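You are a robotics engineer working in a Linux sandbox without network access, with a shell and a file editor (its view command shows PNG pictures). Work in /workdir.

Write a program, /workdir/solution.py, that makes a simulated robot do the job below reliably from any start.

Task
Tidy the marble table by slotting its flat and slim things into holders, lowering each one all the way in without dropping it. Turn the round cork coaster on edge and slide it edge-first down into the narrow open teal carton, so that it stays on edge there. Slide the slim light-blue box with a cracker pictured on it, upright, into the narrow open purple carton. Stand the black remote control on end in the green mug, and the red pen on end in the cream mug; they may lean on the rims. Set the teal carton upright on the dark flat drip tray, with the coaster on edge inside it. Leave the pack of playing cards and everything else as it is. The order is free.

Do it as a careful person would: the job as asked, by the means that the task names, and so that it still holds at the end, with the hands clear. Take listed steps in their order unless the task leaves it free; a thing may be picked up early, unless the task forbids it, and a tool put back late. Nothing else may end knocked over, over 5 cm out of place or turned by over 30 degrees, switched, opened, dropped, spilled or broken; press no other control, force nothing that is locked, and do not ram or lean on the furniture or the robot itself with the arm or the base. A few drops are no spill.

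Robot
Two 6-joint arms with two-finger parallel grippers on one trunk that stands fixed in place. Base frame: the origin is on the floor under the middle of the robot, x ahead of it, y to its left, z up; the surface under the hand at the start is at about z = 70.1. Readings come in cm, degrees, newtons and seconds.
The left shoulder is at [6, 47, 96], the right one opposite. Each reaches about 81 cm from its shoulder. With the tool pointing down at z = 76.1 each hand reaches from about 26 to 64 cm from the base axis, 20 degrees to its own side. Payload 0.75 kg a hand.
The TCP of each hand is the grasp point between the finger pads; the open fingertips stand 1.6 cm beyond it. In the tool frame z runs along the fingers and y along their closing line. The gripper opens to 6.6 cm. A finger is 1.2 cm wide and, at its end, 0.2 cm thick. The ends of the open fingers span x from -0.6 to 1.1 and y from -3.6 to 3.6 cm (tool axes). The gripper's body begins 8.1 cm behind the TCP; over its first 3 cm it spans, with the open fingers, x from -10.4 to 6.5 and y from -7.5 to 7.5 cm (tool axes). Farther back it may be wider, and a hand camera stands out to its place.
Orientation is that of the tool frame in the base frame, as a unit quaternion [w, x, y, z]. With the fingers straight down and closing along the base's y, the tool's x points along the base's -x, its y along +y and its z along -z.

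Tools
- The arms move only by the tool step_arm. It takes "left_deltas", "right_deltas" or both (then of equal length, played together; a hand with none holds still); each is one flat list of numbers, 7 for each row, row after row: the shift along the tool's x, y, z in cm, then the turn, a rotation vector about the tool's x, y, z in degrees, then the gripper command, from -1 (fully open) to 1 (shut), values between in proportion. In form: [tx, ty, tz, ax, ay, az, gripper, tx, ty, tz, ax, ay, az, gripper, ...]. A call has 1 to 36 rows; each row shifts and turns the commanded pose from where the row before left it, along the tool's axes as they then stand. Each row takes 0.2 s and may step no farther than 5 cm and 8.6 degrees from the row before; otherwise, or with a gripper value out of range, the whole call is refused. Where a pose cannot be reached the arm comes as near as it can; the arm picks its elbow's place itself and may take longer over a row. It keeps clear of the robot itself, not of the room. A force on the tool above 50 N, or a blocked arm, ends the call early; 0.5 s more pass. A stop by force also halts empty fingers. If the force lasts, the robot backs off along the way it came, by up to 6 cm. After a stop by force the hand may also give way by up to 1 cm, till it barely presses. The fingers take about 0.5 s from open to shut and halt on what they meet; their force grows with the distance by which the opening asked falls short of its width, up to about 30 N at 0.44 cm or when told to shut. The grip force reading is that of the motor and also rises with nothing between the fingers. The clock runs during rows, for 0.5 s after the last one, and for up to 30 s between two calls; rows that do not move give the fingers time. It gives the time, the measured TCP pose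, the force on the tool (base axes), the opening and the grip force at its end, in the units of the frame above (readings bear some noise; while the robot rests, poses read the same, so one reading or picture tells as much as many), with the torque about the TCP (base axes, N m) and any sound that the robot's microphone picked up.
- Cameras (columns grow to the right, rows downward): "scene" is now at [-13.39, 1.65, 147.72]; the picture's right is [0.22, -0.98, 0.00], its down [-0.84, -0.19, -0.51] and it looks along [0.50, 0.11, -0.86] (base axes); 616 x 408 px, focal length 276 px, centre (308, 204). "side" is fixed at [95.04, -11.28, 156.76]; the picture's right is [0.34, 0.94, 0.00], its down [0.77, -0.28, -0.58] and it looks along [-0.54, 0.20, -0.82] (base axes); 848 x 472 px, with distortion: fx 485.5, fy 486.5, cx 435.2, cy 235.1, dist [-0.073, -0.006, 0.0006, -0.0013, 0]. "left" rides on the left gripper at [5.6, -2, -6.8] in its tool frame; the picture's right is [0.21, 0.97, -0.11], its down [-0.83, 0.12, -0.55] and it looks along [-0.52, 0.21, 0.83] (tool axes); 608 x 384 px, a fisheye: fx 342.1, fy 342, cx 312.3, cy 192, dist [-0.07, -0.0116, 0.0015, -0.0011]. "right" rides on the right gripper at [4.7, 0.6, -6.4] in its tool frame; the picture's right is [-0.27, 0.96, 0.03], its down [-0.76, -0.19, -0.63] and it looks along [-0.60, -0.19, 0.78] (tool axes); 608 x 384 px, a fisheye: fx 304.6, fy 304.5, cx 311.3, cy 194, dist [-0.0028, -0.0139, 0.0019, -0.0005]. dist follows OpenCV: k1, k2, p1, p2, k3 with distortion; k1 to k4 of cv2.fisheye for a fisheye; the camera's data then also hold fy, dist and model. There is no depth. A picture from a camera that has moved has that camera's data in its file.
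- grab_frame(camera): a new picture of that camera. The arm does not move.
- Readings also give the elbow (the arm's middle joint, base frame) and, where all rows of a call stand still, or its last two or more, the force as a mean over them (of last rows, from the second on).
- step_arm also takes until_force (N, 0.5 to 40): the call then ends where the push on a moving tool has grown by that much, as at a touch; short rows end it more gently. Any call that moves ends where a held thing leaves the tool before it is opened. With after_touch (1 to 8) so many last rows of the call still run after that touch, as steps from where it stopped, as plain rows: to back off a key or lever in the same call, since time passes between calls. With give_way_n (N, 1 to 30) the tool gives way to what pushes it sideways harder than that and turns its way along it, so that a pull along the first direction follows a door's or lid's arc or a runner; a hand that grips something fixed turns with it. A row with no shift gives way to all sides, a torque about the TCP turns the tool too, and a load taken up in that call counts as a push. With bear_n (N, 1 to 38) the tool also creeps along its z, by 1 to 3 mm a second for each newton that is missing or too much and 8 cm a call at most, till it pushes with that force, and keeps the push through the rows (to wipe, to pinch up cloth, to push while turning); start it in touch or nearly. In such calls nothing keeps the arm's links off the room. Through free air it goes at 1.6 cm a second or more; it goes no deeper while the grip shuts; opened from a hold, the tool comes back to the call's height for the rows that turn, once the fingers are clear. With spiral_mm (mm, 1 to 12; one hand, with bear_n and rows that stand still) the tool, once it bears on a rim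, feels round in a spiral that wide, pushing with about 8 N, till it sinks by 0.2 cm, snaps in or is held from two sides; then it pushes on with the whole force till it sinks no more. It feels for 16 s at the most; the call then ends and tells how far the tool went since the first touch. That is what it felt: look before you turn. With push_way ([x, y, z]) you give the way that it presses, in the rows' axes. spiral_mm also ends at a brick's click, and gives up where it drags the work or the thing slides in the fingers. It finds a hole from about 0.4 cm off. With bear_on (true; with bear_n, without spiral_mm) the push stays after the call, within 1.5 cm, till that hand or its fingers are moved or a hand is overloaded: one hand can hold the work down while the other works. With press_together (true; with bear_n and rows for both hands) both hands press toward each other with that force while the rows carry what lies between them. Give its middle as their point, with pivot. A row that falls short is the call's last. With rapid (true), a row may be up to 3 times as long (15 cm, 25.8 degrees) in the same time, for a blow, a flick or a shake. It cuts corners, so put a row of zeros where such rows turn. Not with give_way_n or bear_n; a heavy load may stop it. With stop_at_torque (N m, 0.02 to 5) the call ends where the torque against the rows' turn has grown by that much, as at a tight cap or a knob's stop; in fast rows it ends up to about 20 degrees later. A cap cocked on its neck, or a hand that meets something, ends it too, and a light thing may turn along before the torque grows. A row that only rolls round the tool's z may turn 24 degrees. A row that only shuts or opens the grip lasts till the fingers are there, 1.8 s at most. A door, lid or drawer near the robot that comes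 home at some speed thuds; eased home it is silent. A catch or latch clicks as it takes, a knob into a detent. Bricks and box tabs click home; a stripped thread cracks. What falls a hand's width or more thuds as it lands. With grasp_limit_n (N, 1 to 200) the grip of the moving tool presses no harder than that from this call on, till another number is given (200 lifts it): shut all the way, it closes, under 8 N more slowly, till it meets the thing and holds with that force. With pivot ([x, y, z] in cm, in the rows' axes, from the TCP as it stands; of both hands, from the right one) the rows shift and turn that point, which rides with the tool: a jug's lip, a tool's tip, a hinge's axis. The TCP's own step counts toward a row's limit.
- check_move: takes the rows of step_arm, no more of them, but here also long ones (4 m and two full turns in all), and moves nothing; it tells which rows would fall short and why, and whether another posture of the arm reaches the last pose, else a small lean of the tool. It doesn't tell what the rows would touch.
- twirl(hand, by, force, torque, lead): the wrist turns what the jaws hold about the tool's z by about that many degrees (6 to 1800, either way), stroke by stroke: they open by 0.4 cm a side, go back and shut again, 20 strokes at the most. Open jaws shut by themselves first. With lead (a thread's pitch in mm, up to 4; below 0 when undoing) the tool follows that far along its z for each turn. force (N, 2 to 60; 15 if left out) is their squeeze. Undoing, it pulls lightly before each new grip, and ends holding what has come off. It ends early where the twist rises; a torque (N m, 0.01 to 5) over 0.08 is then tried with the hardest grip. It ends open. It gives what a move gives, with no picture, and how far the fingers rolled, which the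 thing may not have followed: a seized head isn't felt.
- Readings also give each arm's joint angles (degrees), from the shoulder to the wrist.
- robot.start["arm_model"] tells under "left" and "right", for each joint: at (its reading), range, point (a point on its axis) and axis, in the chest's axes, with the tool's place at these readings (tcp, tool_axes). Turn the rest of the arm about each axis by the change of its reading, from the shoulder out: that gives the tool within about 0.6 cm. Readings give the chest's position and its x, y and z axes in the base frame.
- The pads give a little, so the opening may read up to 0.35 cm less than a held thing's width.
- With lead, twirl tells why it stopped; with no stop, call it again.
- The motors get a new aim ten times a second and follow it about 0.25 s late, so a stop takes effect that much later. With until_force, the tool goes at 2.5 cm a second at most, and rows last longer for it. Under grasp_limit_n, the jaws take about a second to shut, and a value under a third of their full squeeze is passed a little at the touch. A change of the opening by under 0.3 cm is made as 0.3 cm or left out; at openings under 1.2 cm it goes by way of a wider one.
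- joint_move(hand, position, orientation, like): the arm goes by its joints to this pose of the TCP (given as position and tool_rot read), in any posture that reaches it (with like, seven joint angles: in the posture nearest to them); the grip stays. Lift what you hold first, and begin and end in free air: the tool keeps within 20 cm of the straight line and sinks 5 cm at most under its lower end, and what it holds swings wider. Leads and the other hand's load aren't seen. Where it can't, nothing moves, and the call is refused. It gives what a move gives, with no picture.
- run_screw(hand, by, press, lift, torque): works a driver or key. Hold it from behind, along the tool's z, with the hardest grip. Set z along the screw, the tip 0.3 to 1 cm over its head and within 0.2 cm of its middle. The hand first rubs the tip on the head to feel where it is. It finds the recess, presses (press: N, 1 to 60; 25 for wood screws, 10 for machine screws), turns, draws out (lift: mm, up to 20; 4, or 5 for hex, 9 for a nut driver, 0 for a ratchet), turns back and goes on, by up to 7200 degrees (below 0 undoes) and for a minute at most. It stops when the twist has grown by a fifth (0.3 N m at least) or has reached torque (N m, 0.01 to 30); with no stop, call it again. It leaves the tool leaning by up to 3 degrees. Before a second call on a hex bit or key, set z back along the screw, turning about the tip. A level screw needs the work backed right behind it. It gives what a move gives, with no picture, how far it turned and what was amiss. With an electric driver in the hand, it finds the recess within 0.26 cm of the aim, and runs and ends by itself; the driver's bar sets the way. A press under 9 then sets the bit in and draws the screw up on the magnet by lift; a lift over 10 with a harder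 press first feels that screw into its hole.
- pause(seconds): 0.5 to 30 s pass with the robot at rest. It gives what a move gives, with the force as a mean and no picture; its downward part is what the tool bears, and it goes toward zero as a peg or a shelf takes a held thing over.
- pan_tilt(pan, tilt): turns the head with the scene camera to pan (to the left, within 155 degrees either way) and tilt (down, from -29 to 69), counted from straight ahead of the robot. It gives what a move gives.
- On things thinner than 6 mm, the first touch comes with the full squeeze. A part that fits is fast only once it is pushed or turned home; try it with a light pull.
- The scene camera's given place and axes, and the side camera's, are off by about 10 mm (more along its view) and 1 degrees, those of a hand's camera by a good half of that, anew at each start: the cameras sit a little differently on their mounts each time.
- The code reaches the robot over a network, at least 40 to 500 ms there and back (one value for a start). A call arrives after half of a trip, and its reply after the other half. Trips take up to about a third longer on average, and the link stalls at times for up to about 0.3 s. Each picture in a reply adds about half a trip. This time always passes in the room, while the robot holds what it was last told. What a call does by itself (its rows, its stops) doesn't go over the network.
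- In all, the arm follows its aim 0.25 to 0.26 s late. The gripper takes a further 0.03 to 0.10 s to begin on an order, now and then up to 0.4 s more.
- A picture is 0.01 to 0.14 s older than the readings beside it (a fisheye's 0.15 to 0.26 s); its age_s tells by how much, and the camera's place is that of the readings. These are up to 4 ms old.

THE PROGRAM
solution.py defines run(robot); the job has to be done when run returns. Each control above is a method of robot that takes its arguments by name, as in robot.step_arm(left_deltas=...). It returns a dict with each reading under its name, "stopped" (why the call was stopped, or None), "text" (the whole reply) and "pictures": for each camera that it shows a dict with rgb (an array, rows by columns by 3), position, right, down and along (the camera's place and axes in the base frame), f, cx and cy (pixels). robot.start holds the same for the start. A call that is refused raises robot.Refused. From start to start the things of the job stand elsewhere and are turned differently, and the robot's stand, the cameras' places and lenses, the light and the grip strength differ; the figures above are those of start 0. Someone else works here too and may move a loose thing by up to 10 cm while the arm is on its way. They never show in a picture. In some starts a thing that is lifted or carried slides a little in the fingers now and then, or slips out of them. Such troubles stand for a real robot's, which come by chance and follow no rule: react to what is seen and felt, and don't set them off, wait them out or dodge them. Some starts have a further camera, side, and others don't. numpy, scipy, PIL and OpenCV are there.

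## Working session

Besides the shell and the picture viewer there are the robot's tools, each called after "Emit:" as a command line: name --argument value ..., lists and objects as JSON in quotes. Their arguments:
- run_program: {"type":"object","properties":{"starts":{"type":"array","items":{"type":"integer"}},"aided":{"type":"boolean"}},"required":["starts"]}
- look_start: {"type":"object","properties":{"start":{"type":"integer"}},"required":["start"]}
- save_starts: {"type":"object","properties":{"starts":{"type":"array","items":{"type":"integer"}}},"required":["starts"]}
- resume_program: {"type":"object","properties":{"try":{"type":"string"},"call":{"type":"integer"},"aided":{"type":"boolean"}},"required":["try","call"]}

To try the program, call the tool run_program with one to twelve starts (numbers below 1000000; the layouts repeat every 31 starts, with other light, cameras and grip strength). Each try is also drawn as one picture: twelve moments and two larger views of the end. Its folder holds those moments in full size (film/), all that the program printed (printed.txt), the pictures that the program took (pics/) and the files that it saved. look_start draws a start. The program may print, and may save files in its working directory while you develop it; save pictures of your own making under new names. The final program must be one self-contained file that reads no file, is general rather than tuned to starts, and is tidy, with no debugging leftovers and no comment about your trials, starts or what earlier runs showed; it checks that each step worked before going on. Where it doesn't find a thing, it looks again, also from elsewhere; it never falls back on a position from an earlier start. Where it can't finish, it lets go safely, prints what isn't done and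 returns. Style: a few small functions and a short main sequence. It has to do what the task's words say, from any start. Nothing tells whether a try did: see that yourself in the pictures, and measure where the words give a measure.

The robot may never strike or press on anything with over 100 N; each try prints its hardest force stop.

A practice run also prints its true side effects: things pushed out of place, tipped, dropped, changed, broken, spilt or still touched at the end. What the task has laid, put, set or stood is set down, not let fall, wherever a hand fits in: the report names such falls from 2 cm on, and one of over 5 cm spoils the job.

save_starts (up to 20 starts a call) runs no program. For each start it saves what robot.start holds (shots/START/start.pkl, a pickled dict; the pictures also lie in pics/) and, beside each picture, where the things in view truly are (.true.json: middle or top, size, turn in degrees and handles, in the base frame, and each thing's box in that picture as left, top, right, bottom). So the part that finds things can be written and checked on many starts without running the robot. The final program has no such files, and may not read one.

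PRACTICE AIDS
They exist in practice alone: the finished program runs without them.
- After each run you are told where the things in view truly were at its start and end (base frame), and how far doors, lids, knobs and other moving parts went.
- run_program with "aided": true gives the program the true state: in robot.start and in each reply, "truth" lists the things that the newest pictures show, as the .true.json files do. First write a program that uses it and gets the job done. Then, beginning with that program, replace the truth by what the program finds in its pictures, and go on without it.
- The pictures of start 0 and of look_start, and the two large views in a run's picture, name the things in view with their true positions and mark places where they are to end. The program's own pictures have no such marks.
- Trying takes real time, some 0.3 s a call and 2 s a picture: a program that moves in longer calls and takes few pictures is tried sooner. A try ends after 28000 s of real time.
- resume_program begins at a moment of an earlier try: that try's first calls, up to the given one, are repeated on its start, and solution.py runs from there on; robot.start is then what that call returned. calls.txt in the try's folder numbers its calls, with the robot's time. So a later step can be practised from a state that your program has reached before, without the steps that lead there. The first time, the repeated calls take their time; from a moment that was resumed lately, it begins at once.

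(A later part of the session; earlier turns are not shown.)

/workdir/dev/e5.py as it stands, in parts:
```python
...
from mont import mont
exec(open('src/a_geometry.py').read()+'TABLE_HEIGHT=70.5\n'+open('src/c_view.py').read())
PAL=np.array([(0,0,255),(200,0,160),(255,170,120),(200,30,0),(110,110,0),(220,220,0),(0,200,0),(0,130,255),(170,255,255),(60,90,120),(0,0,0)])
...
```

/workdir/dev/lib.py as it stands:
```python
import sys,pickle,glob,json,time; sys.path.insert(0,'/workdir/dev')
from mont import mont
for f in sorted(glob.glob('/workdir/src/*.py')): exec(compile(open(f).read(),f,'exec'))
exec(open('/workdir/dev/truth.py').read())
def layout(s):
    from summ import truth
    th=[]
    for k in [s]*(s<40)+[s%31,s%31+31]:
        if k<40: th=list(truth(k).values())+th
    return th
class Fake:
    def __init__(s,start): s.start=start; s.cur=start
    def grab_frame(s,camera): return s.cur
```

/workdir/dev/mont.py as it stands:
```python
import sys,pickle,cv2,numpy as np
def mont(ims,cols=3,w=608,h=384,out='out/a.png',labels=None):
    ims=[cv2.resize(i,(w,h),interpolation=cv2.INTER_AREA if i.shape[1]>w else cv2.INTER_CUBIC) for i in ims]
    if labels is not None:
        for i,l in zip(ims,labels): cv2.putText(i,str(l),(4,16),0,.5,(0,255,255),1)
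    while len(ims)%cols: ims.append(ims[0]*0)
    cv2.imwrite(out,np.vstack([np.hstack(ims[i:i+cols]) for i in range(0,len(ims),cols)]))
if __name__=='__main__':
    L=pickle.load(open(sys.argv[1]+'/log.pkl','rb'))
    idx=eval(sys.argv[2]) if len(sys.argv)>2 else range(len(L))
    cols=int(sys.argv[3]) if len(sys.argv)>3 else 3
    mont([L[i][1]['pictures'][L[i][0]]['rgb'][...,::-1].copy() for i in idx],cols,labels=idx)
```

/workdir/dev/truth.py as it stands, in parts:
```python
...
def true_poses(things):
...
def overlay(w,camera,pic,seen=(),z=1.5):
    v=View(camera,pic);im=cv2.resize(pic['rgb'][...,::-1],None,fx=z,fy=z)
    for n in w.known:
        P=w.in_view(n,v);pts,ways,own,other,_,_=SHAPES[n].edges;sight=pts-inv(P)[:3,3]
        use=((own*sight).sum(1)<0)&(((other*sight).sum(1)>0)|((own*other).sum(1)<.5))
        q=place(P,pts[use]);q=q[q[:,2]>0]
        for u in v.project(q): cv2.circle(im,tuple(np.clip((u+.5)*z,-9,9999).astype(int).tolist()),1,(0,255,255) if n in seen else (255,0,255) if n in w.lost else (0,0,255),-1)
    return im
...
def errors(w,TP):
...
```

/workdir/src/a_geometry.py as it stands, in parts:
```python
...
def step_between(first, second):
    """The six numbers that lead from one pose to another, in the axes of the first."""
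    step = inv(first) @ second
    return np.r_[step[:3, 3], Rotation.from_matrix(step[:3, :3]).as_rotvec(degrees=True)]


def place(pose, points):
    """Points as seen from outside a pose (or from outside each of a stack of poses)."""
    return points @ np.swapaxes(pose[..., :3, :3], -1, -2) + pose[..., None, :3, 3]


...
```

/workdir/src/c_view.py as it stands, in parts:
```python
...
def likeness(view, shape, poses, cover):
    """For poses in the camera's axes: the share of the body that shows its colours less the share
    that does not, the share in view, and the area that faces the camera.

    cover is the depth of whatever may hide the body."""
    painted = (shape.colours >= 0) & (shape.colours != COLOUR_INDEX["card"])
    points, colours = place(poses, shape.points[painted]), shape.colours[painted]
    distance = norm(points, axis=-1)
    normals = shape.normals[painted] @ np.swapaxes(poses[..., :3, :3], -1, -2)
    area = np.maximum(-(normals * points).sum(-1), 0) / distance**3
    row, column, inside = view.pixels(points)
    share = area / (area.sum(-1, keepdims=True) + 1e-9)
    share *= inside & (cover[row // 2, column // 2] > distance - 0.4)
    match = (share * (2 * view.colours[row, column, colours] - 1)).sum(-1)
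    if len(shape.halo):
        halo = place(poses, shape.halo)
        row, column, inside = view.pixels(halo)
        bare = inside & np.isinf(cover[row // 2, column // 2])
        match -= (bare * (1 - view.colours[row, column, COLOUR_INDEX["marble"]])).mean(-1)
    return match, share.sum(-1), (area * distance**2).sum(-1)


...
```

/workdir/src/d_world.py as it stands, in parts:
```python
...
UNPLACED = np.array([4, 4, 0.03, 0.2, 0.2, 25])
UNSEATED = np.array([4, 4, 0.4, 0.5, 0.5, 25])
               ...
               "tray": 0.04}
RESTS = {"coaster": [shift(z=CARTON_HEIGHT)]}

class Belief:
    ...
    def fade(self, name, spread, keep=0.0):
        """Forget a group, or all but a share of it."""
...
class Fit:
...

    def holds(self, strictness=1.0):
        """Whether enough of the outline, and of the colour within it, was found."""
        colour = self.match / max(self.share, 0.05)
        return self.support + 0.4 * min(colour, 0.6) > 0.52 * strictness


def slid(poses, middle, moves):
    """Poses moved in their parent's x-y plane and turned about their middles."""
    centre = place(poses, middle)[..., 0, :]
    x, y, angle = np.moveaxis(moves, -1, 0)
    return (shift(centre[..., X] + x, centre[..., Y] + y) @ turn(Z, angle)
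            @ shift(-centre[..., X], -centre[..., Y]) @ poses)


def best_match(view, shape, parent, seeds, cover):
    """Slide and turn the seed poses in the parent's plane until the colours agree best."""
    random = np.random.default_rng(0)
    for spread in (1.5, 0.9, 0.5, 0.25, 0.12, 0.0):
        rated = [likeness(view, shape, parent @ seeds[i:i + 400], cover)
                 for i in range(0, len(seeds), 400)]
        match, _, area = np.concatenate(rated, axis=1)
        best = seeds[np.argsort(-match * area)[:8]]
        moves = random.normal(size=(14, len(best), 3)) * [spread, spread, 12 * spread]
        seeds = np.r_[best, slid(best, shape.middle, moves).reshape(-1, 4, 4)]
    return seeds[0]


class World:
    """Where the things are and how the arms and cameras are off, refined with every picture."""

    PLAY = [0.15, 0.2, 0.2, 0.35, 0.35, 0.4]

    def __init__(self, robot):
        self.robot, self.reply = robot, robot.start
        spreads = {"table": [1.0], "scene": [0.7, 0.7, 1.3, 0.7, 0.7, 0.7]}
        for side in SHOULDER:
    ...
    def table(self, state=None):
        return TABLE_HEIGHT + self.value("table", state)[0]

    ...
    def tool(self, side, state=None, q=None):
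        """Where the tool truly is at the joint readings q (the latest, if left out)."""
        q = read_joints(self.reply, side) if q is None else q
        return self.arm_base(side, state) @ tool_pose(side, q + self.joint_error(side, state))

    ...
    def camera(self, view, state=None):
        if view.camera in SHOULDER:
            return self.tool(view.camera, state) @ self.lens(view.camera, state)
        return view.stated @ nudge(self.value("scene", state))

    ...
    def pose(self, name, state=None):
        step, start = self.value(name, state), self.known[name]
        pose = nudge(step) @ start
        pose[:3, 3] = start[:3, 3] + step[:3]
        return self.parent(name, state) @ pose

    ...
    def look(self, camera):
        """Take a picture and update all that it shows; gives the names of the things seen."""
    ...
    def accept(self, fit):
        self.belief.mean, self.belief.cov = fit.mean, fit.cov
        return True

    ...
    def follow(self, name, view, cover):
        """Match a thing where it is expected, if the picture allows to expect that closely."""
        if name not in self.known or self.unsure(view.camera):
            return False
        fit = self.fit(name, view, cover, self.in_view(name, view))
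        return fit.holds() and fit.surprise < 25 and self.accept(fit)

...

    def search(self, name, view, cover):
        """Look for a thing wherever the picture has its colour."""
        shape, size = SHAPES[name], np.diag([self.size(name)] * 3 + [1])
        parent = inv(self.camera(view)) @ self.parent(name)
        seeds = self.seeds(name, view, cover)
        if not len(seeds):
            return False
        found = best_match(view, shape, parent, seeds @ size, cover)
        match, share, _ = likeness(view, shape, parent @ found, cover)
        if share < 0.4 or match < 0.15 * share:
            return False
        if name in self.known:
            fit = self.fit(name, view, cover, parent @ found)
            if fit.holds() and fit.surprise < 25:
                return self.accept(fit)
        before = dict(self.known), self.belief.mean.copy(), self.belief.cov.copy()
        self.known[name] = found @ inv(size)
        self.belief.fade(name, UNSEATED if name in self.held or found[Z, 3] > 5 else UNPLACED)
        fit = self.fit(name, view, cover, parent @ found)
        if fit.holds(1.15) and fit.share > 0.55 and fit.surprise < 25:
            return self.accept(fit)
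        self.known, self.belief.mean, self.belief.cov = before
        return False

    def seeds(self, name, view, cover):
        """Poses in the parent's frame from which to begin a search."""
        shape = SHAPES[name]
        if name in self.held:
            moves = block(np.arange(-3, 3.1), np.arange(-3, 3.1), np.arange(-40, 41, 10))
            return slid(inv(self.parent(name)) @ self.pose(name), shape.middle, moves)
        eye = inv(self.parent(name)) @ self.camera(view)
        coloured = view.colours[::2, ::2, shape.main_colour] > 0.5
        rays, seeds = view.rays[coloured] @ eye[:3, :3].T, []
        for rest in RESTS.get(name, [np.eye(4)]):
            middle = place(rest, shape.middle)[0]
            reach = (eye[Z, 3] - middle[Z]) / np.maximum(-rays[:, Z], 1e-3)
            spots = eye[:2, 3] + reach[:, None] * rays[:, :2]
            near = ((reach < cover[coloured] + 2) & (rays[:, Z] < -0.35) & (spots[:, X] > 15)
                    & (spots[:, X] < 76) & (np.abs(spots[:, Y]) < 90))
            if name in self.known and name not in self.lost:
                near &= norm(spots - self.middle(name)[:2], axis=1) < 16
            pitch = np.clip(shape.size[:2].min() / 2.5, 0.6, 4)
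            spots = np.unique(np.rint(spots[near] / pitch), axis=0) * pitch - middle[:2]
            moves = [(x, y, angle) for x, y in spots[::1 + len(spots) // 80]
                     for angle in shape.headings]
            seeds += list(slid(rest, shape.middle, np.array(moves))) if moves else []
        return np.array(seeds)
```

View /workdir/out/a.png

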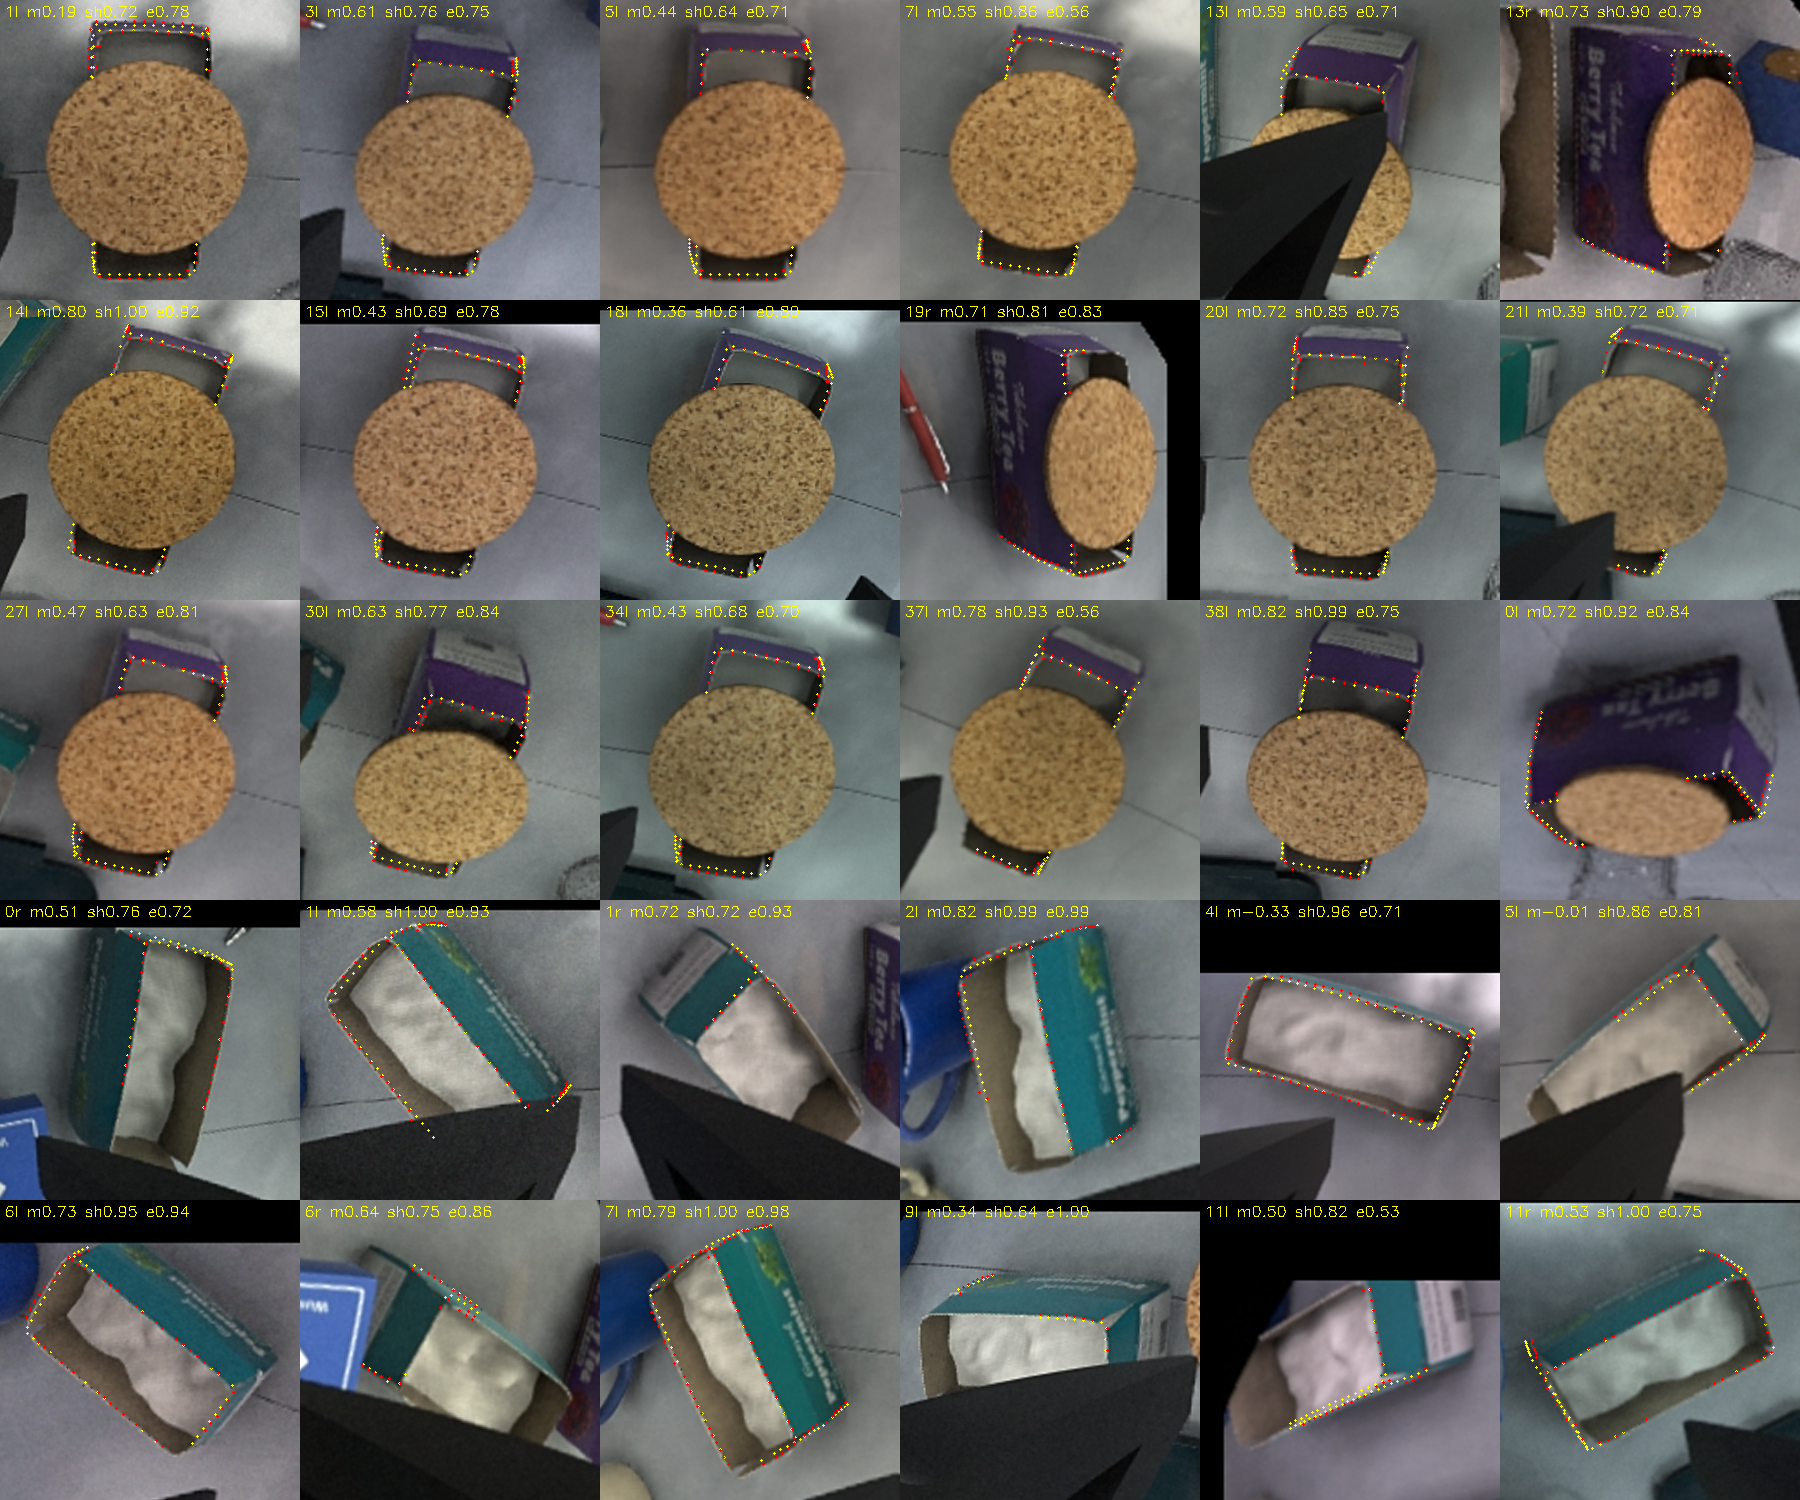

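```bash
cd /workdir && python3 - <<'E'
p='src/c_view.py'; s=open(p).read()
s=s.replace('''painted = (shape.colours >= 0) & (shape.colours != COLOUR_INDEX["card"])''','painted = shape.colours >= 0')
open(p,'w').write(s)
p='src/d_world.py'; s=open(p).read()
a=s.index('def best_match');b=s.index('class World')
s=s[:a]+'''def rate(view, shape, poses, cover):
    """How much of the picture each of many poses explains."""
    rated = [likeness(view, shape, poses[i:i + 400], cover) for i in range(0, len(poses), 400)]
    match, _, area = np.concatenate(rated, axis=1)
    return match * area


def best_matches(view, shape, parent, seeds, cover):
    """Slide and turn seed poses in the parent's plane until the colours agree; gives the best
    pose at each of up to three places."""
    random, found = np.random.default_rng(0), []
    seeds = seeds[np.argsort(-rate(view, shape, parent @ seeds, cover))]
    while len(seeds) and len(found) < 3:
        near = norm(seeds[:, :3, 3] - seeds[0, :3, 3], axis=1) < 10
        best, seeds = seeds[near][:8], seeds[~near]
        for spread in (1.5, 0.9, 0.5, 0.25, 0.12):
            moves = random.normal(size=(12, len(best), 3)) * [spread, spread, 12 * spread]
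            tried = np.r_[best, slid(best, shape.middle, moves).reshape(-1, 4, 4)]
            rating = rate(view, shape, parent @ tried, cover)
            best = tried[np.argsort(-rating)[:8]]
        found.append((rating.max(), best[0]))
    return [pose for rating, pose in sorted(found, key=lambda pair: -pair[0]) if rating > 0]


'''+s[b:]
a=s.index('    def search');b=s.index('    def seeds')
s=s[:a]+'''    def search(self, name, view, cover):
        """Look for a thing wherever the picture has its colour."""
        size = np.diag([self.size(name)] * 3 + [1])
        parent, seeds = inv(self.camera(view)) @ self.parent(name), self.seeds(name, view, cover)
        if not len(seeds):
            return False
        for found in best_matches(view, SHAPES[name], parent, seeds @ size, cover):
            if name in self.known:
                fit = self.fit(name, view, cover, parent @ found)
                if fit.holds() and fit.share > 0.4:
                    return self.accept(fit)
            before = dict(self.known), self.belief.mean.copy(), self.belief.cov.copy()
            self.known[name] = found @ inv(size)
            self.belief.fade(name, UNSEATED if name in self.held or found[Z, 3] > 5 else UNPLACED)
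            fit = self.fit(name, view, cover, parent @ found)
            TRACE(self, name, view, fit)
            if fit.holds(1.3) and fit.share > 0.4:
                return self.accept(fit)
            self.known, self.belief.mean, self.belief.cov = before
        return False

'''+s[b:]
s=s.replace("> 0.52 * strictness","> 0.52 * strictness and self.surprise < 25").replace("fit.holds() and fit.surprise < 25 and","fit.holds() and")
open(p,'w').write(s)
E
echo 'def TRACE(*a): pass' >> dev/truth.py
cat > dev/w2.py <<'E'
exec(open('/workdir/dev/lib.py').read())
R=[]
def TRACE(w,name,view,fit):
    if name in TP: R.append((name,view.camera=='scene',norm(w.pose(name)[:2,3]-TP[name][0][:2,3])<6,fit.support,fit.match/max(fit.share,.05),fit.share,s))
for s in range(40):
    st=pickle.load(open(f'shots/{s}/start.pkl','rb'));TP=true_poses(layout(s))
    for c in ('scene','left','right'):
        w=World(Fake(st));w.look(c)
pickle.dump(R,open('out/R.pkl','wb'))
ims=[]
for n in SHAPES:
    im=np.zeros((300,360,3),np.uint8)
    for x in np.arange(0,1.1,.2): im[:,int(x*350)]=70;im[int(295-x*280)]=70
    for r in R:
        if r[0]==n and r[5]>.4: cv2.circle(im,(int(r[3]*350),int(295-r[4]*280)),3,(0,255,0) if r[2] else (0,0,255),1 if r[1] else -1)
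    ims.append(im)
mont(ims,4,360,300,labels=list(SHAPES))
E
export OMP_NUM_THREADS=1; time python3 dev/w2.py
```

```text
real	1m53.487s
user	1m52.721s
sys	0m0.763s
```

View /workdir/out/a.png

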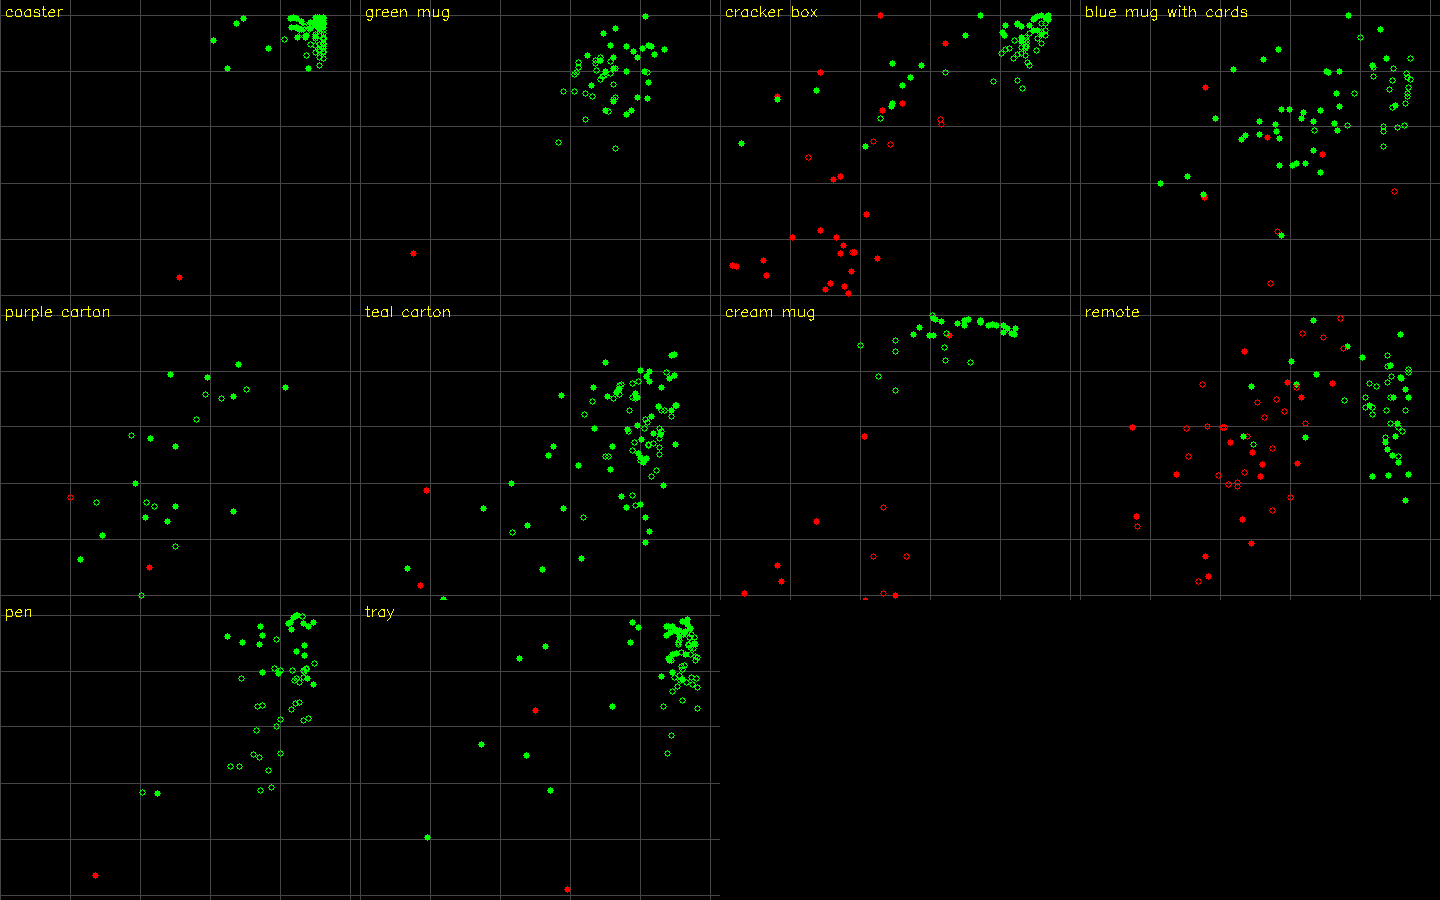

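```bash
cd /workdir && python3 - <<'E'
p='src/d_world.py'; s=open(p).read()
s=s.replace('''RESTS = {''','''# The shares of its outline that must be found, and of its surface that must be in view,
# for a thing to count as found in a new place.
PROOF = {"coaster": (0.55, 0.4), "green mug": (0.5, 0.4), "cracker box": (0.74, 0.5),
         "blue mug with cards": (0.4, 0.5), "purple carton": (0.35, 0.2), "teal carton": (0.5, 0.4),
         "cream mug": (0.42, 0.5), "remote": (0.8, 0.6), "pen": (0.55, 0.5), "tray": (0.7, 0.45)}
RESTS = {''')
a=s.index('    def holds');b=s.index('def slid')
s=s[:a]+'''    def holds(self, support, share):
        """Whether this much of the outline was found, with the right colours within it."""
        return (self.support > support and self.share > share and self.match > 0.2 * self.share
                and self.surprise < 25)


'''+s[b:]
s=s.replace("return fit.holds() and self.accept(fit)","return fit.holds(0.7 * PROOF[name][0], 0.1) and self.accept(fit)")
s=s.replace("if fit.holds() and fit.share > 0.4:","if fit.holds(0.8 * support, share / 2):")
s=s.replace("if fit.holds(1.3) and fit.share > 0.4:","if fit.holds(support, share):")
s=s.replace('''        size = np.diag([self.size(name)] * 3 + [1])
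        parent, seeds''','''        size, (support, share) = np.diag([self.size(name)] * 3 + [1]), PROOF[name]
        parent, seeds''')
open(p,'w').write(s)
E
cat > dev/w3.py <<'E'
exec(open('/workdir/dev/lib.py').read())
s=int(sys.argv[1]);st=pickle.load(open(f'shots/{s}/start.pkl','rb'))
L=pickle.load(open(f'runs/006_start{s}/log.pkl','rb'));TP=true_poses(layout(s)+sum([r['truth'] for c,r,l in L],[]))
def TRACE(w,name,view,fit):
    if fit.holds(*PROOF[name]): new.append(name[:5])
f=Fake(st);w=World(f);ims=[]
for i,(c,r,l) in enumerate([('scene',st,st),('left',st,st),('right',st,st)]+L[0:14:2]+L[28:42:2]):
    f.cur=r;w.reply=l;new=[];T0=w.tool(c) if c!='scene' else None
    t=time.time();seen=w.look(c);t=time.time()-t
    print(i,c[0],f'{t:.1f}s',len(seen),new,w.lost or '',step_between(T0,w.tool(c)).round(1) if c!='scene' else '',errors(w,TP))
    ims.append(overlay(w,c,r['pictures'][c],seen))
print({n[:5]:(round(w.size(n),3),round(TP[n][1],3)) for n in TP}, w.table(), TP['remote'][0][2,3])
mont(ims[1:13],3)
E
export OMP_NUM_THREADS=1; for s in 22 8; do python3 dev/w3.py $s | sed 's/np.float64//g'; done
```

```text
0 s 1.0s 8 ['coast', 'green', 'crack', 'blue ', 'purpl', 'teal ', 'pen', 'tray']   coast 0.1 green 0.6 crack 0.1/-1 blue  0.4 purpl 0.5/0 teal  0.4/0 cream MISSING remot MISSING pen 0.2/0 tray 0.2/-1
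1 l 0.8s 6 []  [-0.4 -1.1  0.   1.   0.2 -1.3] coast 0.1 green 0.5 crack 0.0/-0 blue  0.5 purpl 0.5/1 teal  0.5/-0 cream MISSING remot MISSING pen 0.3/0 tray 0.2/-1
2 r 0.6s 6 ['cream']  [-0.2 -0.1  0.  -1.2  0.3  2.3] coast 0.1 green 0.3 crack 0.2/0 blue  0.9 purpl 0.4/1 teal  0.4/0 cream 0.3 remot MISSING pen 0.3/0 tray 0.2/-0
3 l 0.6s 6 []  [ 0.5 -0.4  0.   1.5  0.5 -0.4] coast 0.1 green 0.3 crack 0.1/-1 blue  0.9 purpl 0.4/1 teal  0.4/0 cream 0.3 remot MISSING pen 0.3/0 tray 0.2/0
4 l 0.4s 6 []  [ 0.1 -0.2 -0.   0.  -0.6  0.8] coast 0.1 green 0.3 crack 0.1/-1 blue  0.9 purpl 0.3/1 teal  0.4/0 cream 0.3 remot MISSING pen 0.2/1 tray 0.2/-0
5 l 0.5s 7 ['remot']  [ 0.3  0.1  0.1  0.1  0.6 -1.2] coast 0.1 green 0.2 crack 0.1/-0 blue  0.9 purpl 0.3/1 teal  0.3/0 cream 0.2 remot 0.1/-0 pen 0.1/1 tray 0.1/0
6 l 0.4s 6 []  [-0.  -0.2 -0.   0.4 -0.2  0.3] coast 0.1 green 0.3 crack 0.2/-0 blue  0.9 purpl 0.3/1 teal  0.3/0 cream 0.2 remot 0.1/-0 pen 0.1/1 tray 0.0/0
7 l 0.4s 6 []  [ 0.1  0.3  0.  -0.4  0.2 -0.3] coast 0.1 green 0.3 crack 0.2/-0 blue  0.9 purpl 0.3/1 teal  0.3/0 cream 0.3 remot 0.2/-0 pen 0.1/1 tray 0.1/0
8 l 0.6s 5 []  [ 0.2 -0.2 -0.2 -0.   0.1  1. ] coast 0.1 green 0.3 crack 0.3/-0 blue  0.9 purpl 0.3/1 teal  0.3/0 cream 0.3 remot 0.2/-0 pen 0.0/1 tray 0.1/0
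9 l 0.4s 8 []  [ 0.2  0.1  0.1  0.   0.1 -0.8] coast 0.1 green 0.3 crack 0.2/-0 blue  1.0 purpl 0.3/1 teal  0.3/0 cream 0.1 remot 0.2/-0 pen 0.1/1 tray 0.1/0
10 r 0.3s 4 []  [-0.3  0.3 -0.1  0.2 -0.1 -1.5] coast 0.1 green 0.4 crack 0.2/-0 blue  1.0 purpl 0.3/1 teal  0.3/0 cream 0.1 remot 0.1/-0 pen 0.1/1 tray 0.1/0
11 r 0.5s 5 []  [-0.2  0.1  0.  -0.3  0.9  2. ] coast 0.1 green 0.4 crack 0.2/-0 blue  1.0 purpl 0.3/1 teal  0.3/0 cream 0.2 remot 0.1/-0 pen 0.1/1 tray 0.1/0
12 r 0.3s 8 []  [ 0.2 -0.4 -0.   0.6  0.2 -0.9] coast 0.2 green 0.4 crack 0.2/-1 blue  1.0 purpl 0.4/1 teal  0.3/0 cream 0.2 remot 0.1/-0 pen 0.1/1 tray 0.1/0
13 r 0.6s 7 ['blue ']  [-0.1  0.4 -0.4 -0.6 -0.9 -0.6] coast 0.1 green 0.4 crack 0.2/-0 blue  2.7!! purpl 0.3/1 teal  0.3/-0 cream 0.2 remot 0.1/-0 pen 0.1/1 tray 0.1/0
14 r 0.3s 8 []  [ 0.2  0.  -0.  -0.3  0.   1.2] coast 0.1 green 0.4 crack 0.2/-0 blue  2.7!! purpl 0.3/1 teal  0.3/-0 cream 0.2 remot 0.1/-0 pen 0.1/1 tray 0.1/-0
15 r 0.5s 7 []  [-0.  -0.  -0.   0.1 -0.1 -0.6] coast 0.1 green 0.4 crack 0.2/-0 blue  2.7!! purpl 0.3/1 teal  0.3/-0 cream 0.2 remot 0.1/-0 pen 0.1/1 tray 0.1/-0
16 r 0.3s 5 []  [ 0.1 -0.   0.1 -0.1 -0.1  0.9] coast 0.1 green 0.4 crack 0.2/-0 blue  2.8!! purpl 0.4/1 teal  0.3/-0 cream 0.2 remot 0.1/-0 pen 0.1/1 tray 0.1/-0
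{'remot': ((0.994), 1.0), 'pen': ((0.98), 1), 'coast': ((0.998), 1.0), 'crack': ((0.995), 1.0), 'teal ': ((1.017), 0.996), 'tray': ((1.002), 1.0), 'purpl': ((0.996), 0.996), 'blue ': ((0.992), 1), 'green': ((0.992), 1), 'cream': ((1.015), 1)} 70.16743147492929 70.45
0 s 1.0s 6 ['coast', 'green', 'purpl', 'teal ', 'pen', 'tray']   coast 0.1 green 0.7 crack MISSING blue  MISSING purpl 1.1/11 teal  0.3/1 cream MISSING remot MISSING pen 0.7/-0 tray 0.3/-0
1 l 0.8s 3 []  [-0.8  0.1  0.3 -1.2 -2.   1.3] coast 0.1 green 0.6 crack MISSING blue  MISSING purpl 1.1/11 teal  0.4/0 cream MISSING remot MISSING pen 0.7/-0 tray 0.2/-1
2 r 0.8s 5 ['blue ', 'cream', 'remot']  [-0.   1.7 -0.1 -4.8  1.5  3.3] coast 0.1 green 0.5 crack MISSING blue  1.0 purpl 1.1/11 teal  0.3/0 cream 0.2 remot 0.3/1 pen 0.6/0 tray 0.2/-1
3 l 0.4s 7 []  [ 0.3 -0.  -0.  -0.7 -0.5 -0.5] coast 0.2 green 0.2 crack MISSING blue  0.8 purpl 1.0/11 teal  0.3/0 cream 0.2 remot 0.4/1 pen 0.6/0 tray 0.2/-1
4 l 0.4s 6 []  [ 0.1 -0.   0.   0.1  0.  -0. ] coast 0.2 green 0.3 crack MISSING blue  0.7 purpl 1.1/11 teal  0.3/1 cream 0.1 remot 0.4/1 pen 0.6/0 tray 0.2/-0
5 l 0.5s 7 []  [ 0.1  0.1 -0.  -0.2 -0.3  0.1] coast 0.3 green 0.3 crack MISSING blue  0.7 purpl 1.1/11 teal  0.3/0 cream 0.1 remot 0.3/1 pen 0.4/0 tray 0.1/-0
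6 l 0.4s 8 []  [-0.1 -0.1 -0.  -0.2 -0.1 -0.1] coast 0.2 green 0.1 crack MISSING blue  0.5 purpl 0.2/2 teal  0.2/0 cream 0.0 remot 0.1/0 pen 0.3/0 tray 0.1/-1
7 l 0.7s 4 []  [ 0.1 -0.  -0.1  0.1  0.1 -0.2] coast 0.1 green 0.1 crack MISSING blue  0.5 purpl 0.2/2 teal  0.2/1 cream 0.0 remot 0.1/0 pen 0.3/0 tray 0.1/-1
8 l 0.3s 4 []  [ 0.1 -0.1 -0.   0.3  0.1  0.2] coast 0.1 green 0.1 crack MISSING blue  0.5 purpl 0.2/2 teal  0.2/0 cream 0.0 remot 0.1/0 pen 0.2/0 tray 0.1/-1
9 l 0.3s 4 []  [-0.   0.  -0.  -0.1  0.  -0.2] coast 0.1 green 0.1 crack MISSING blue  0.5 purpl 0.2/2 teal  0.1/0 cream 0.0 remot 0.1/0 pen 0.2/0 tray 0.1/-0
10 r 0.3s 6 []  [ 0.2 -0.2 -0.1  0.4 -0.2  0.1] coast 0.1 green 0.1 crack MISSING blue  0.5 purpl 0.2/1 teal  0.2/1 cream 0.1 remot 0.1/0 pen 0.2/0 tray 0.1/-1
11 r 0.4s 6 []  [ 0.1  0.1  0.  -0.1 -0.2 -0.4] coast 0.1 green 0.1 crack MISSING blue  0.5 purpl 0.2/2 teal  0.1/1 cream 0.0 remot 0.1/0 pen 0.2/0 tray 0.1/-1
12 r 0.3s 4 []  [ 0.  -0.  -0.1 -0.1  0.   0.1] coast 0.1 green 0.2 crack MISSING blue  0.5 purpl 0.2/1 teal  0.1/0 cream 0.0 remot 0.1/0 pen 0.2/0 tray 0.1/-1
13 r 0.8s 6 [] {'pen'} [-0.1  0.   0.1  0.  -0.1 -0.3] coast 0.1 green 0.2 crack MISSING blue  0.5 purpl 0.2/1 teal  0.1/1 cream 0.0 remot 0.1/0 pen 0.2/0 tray 0.1/-1
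14 r 0.7s 5 []  [ 0.   0.  -0.1 -0.1 -0.1 -0.1] coast 0.1 green 0.2 crack MISSING blue  0.5 purpl 0.2/1 teal  0.1/1 cream 0.0 remot 0.1/0 pen 0.2/0 tray 0.1/-0
15 r 0.4s 7 []  [ 0.   0.1  0.1 -0.1 -0.   0.3] coast 0.1 green 0.2 crack MISSING blue  0.4 purpl 0.3/1 teal  0.1/0 cream 0.1 remot 0.1/0 pen 0.2/0 tray 0.1/-0
16 r 0.4s 6 []  [ 0.   0.   0.   0.1  0.  -0.1] coast 0.1 green 0.2 crack MISSING blue  0.4 purpl 0.3/1 teal  0.1/0 cream 0.1 remot 0.1/0 pen 0.2/0 tray 0.1/-0
{'remot': ((0.988), 1.0), 'pen': ((0.996), 1), 'coast': ((0.986), 0.99), 'crack': ((1.0), 0.992), 'teal ': ((1.012), 0.989), 'tray': ((1.005), 1.0), 'purpl': ((0.99), 0.989), 'blue ': ((0.994), 1), 'green': ((0.997), 1), 'cream': ((1.018), 1)} 71.00514345463748 71.25
```

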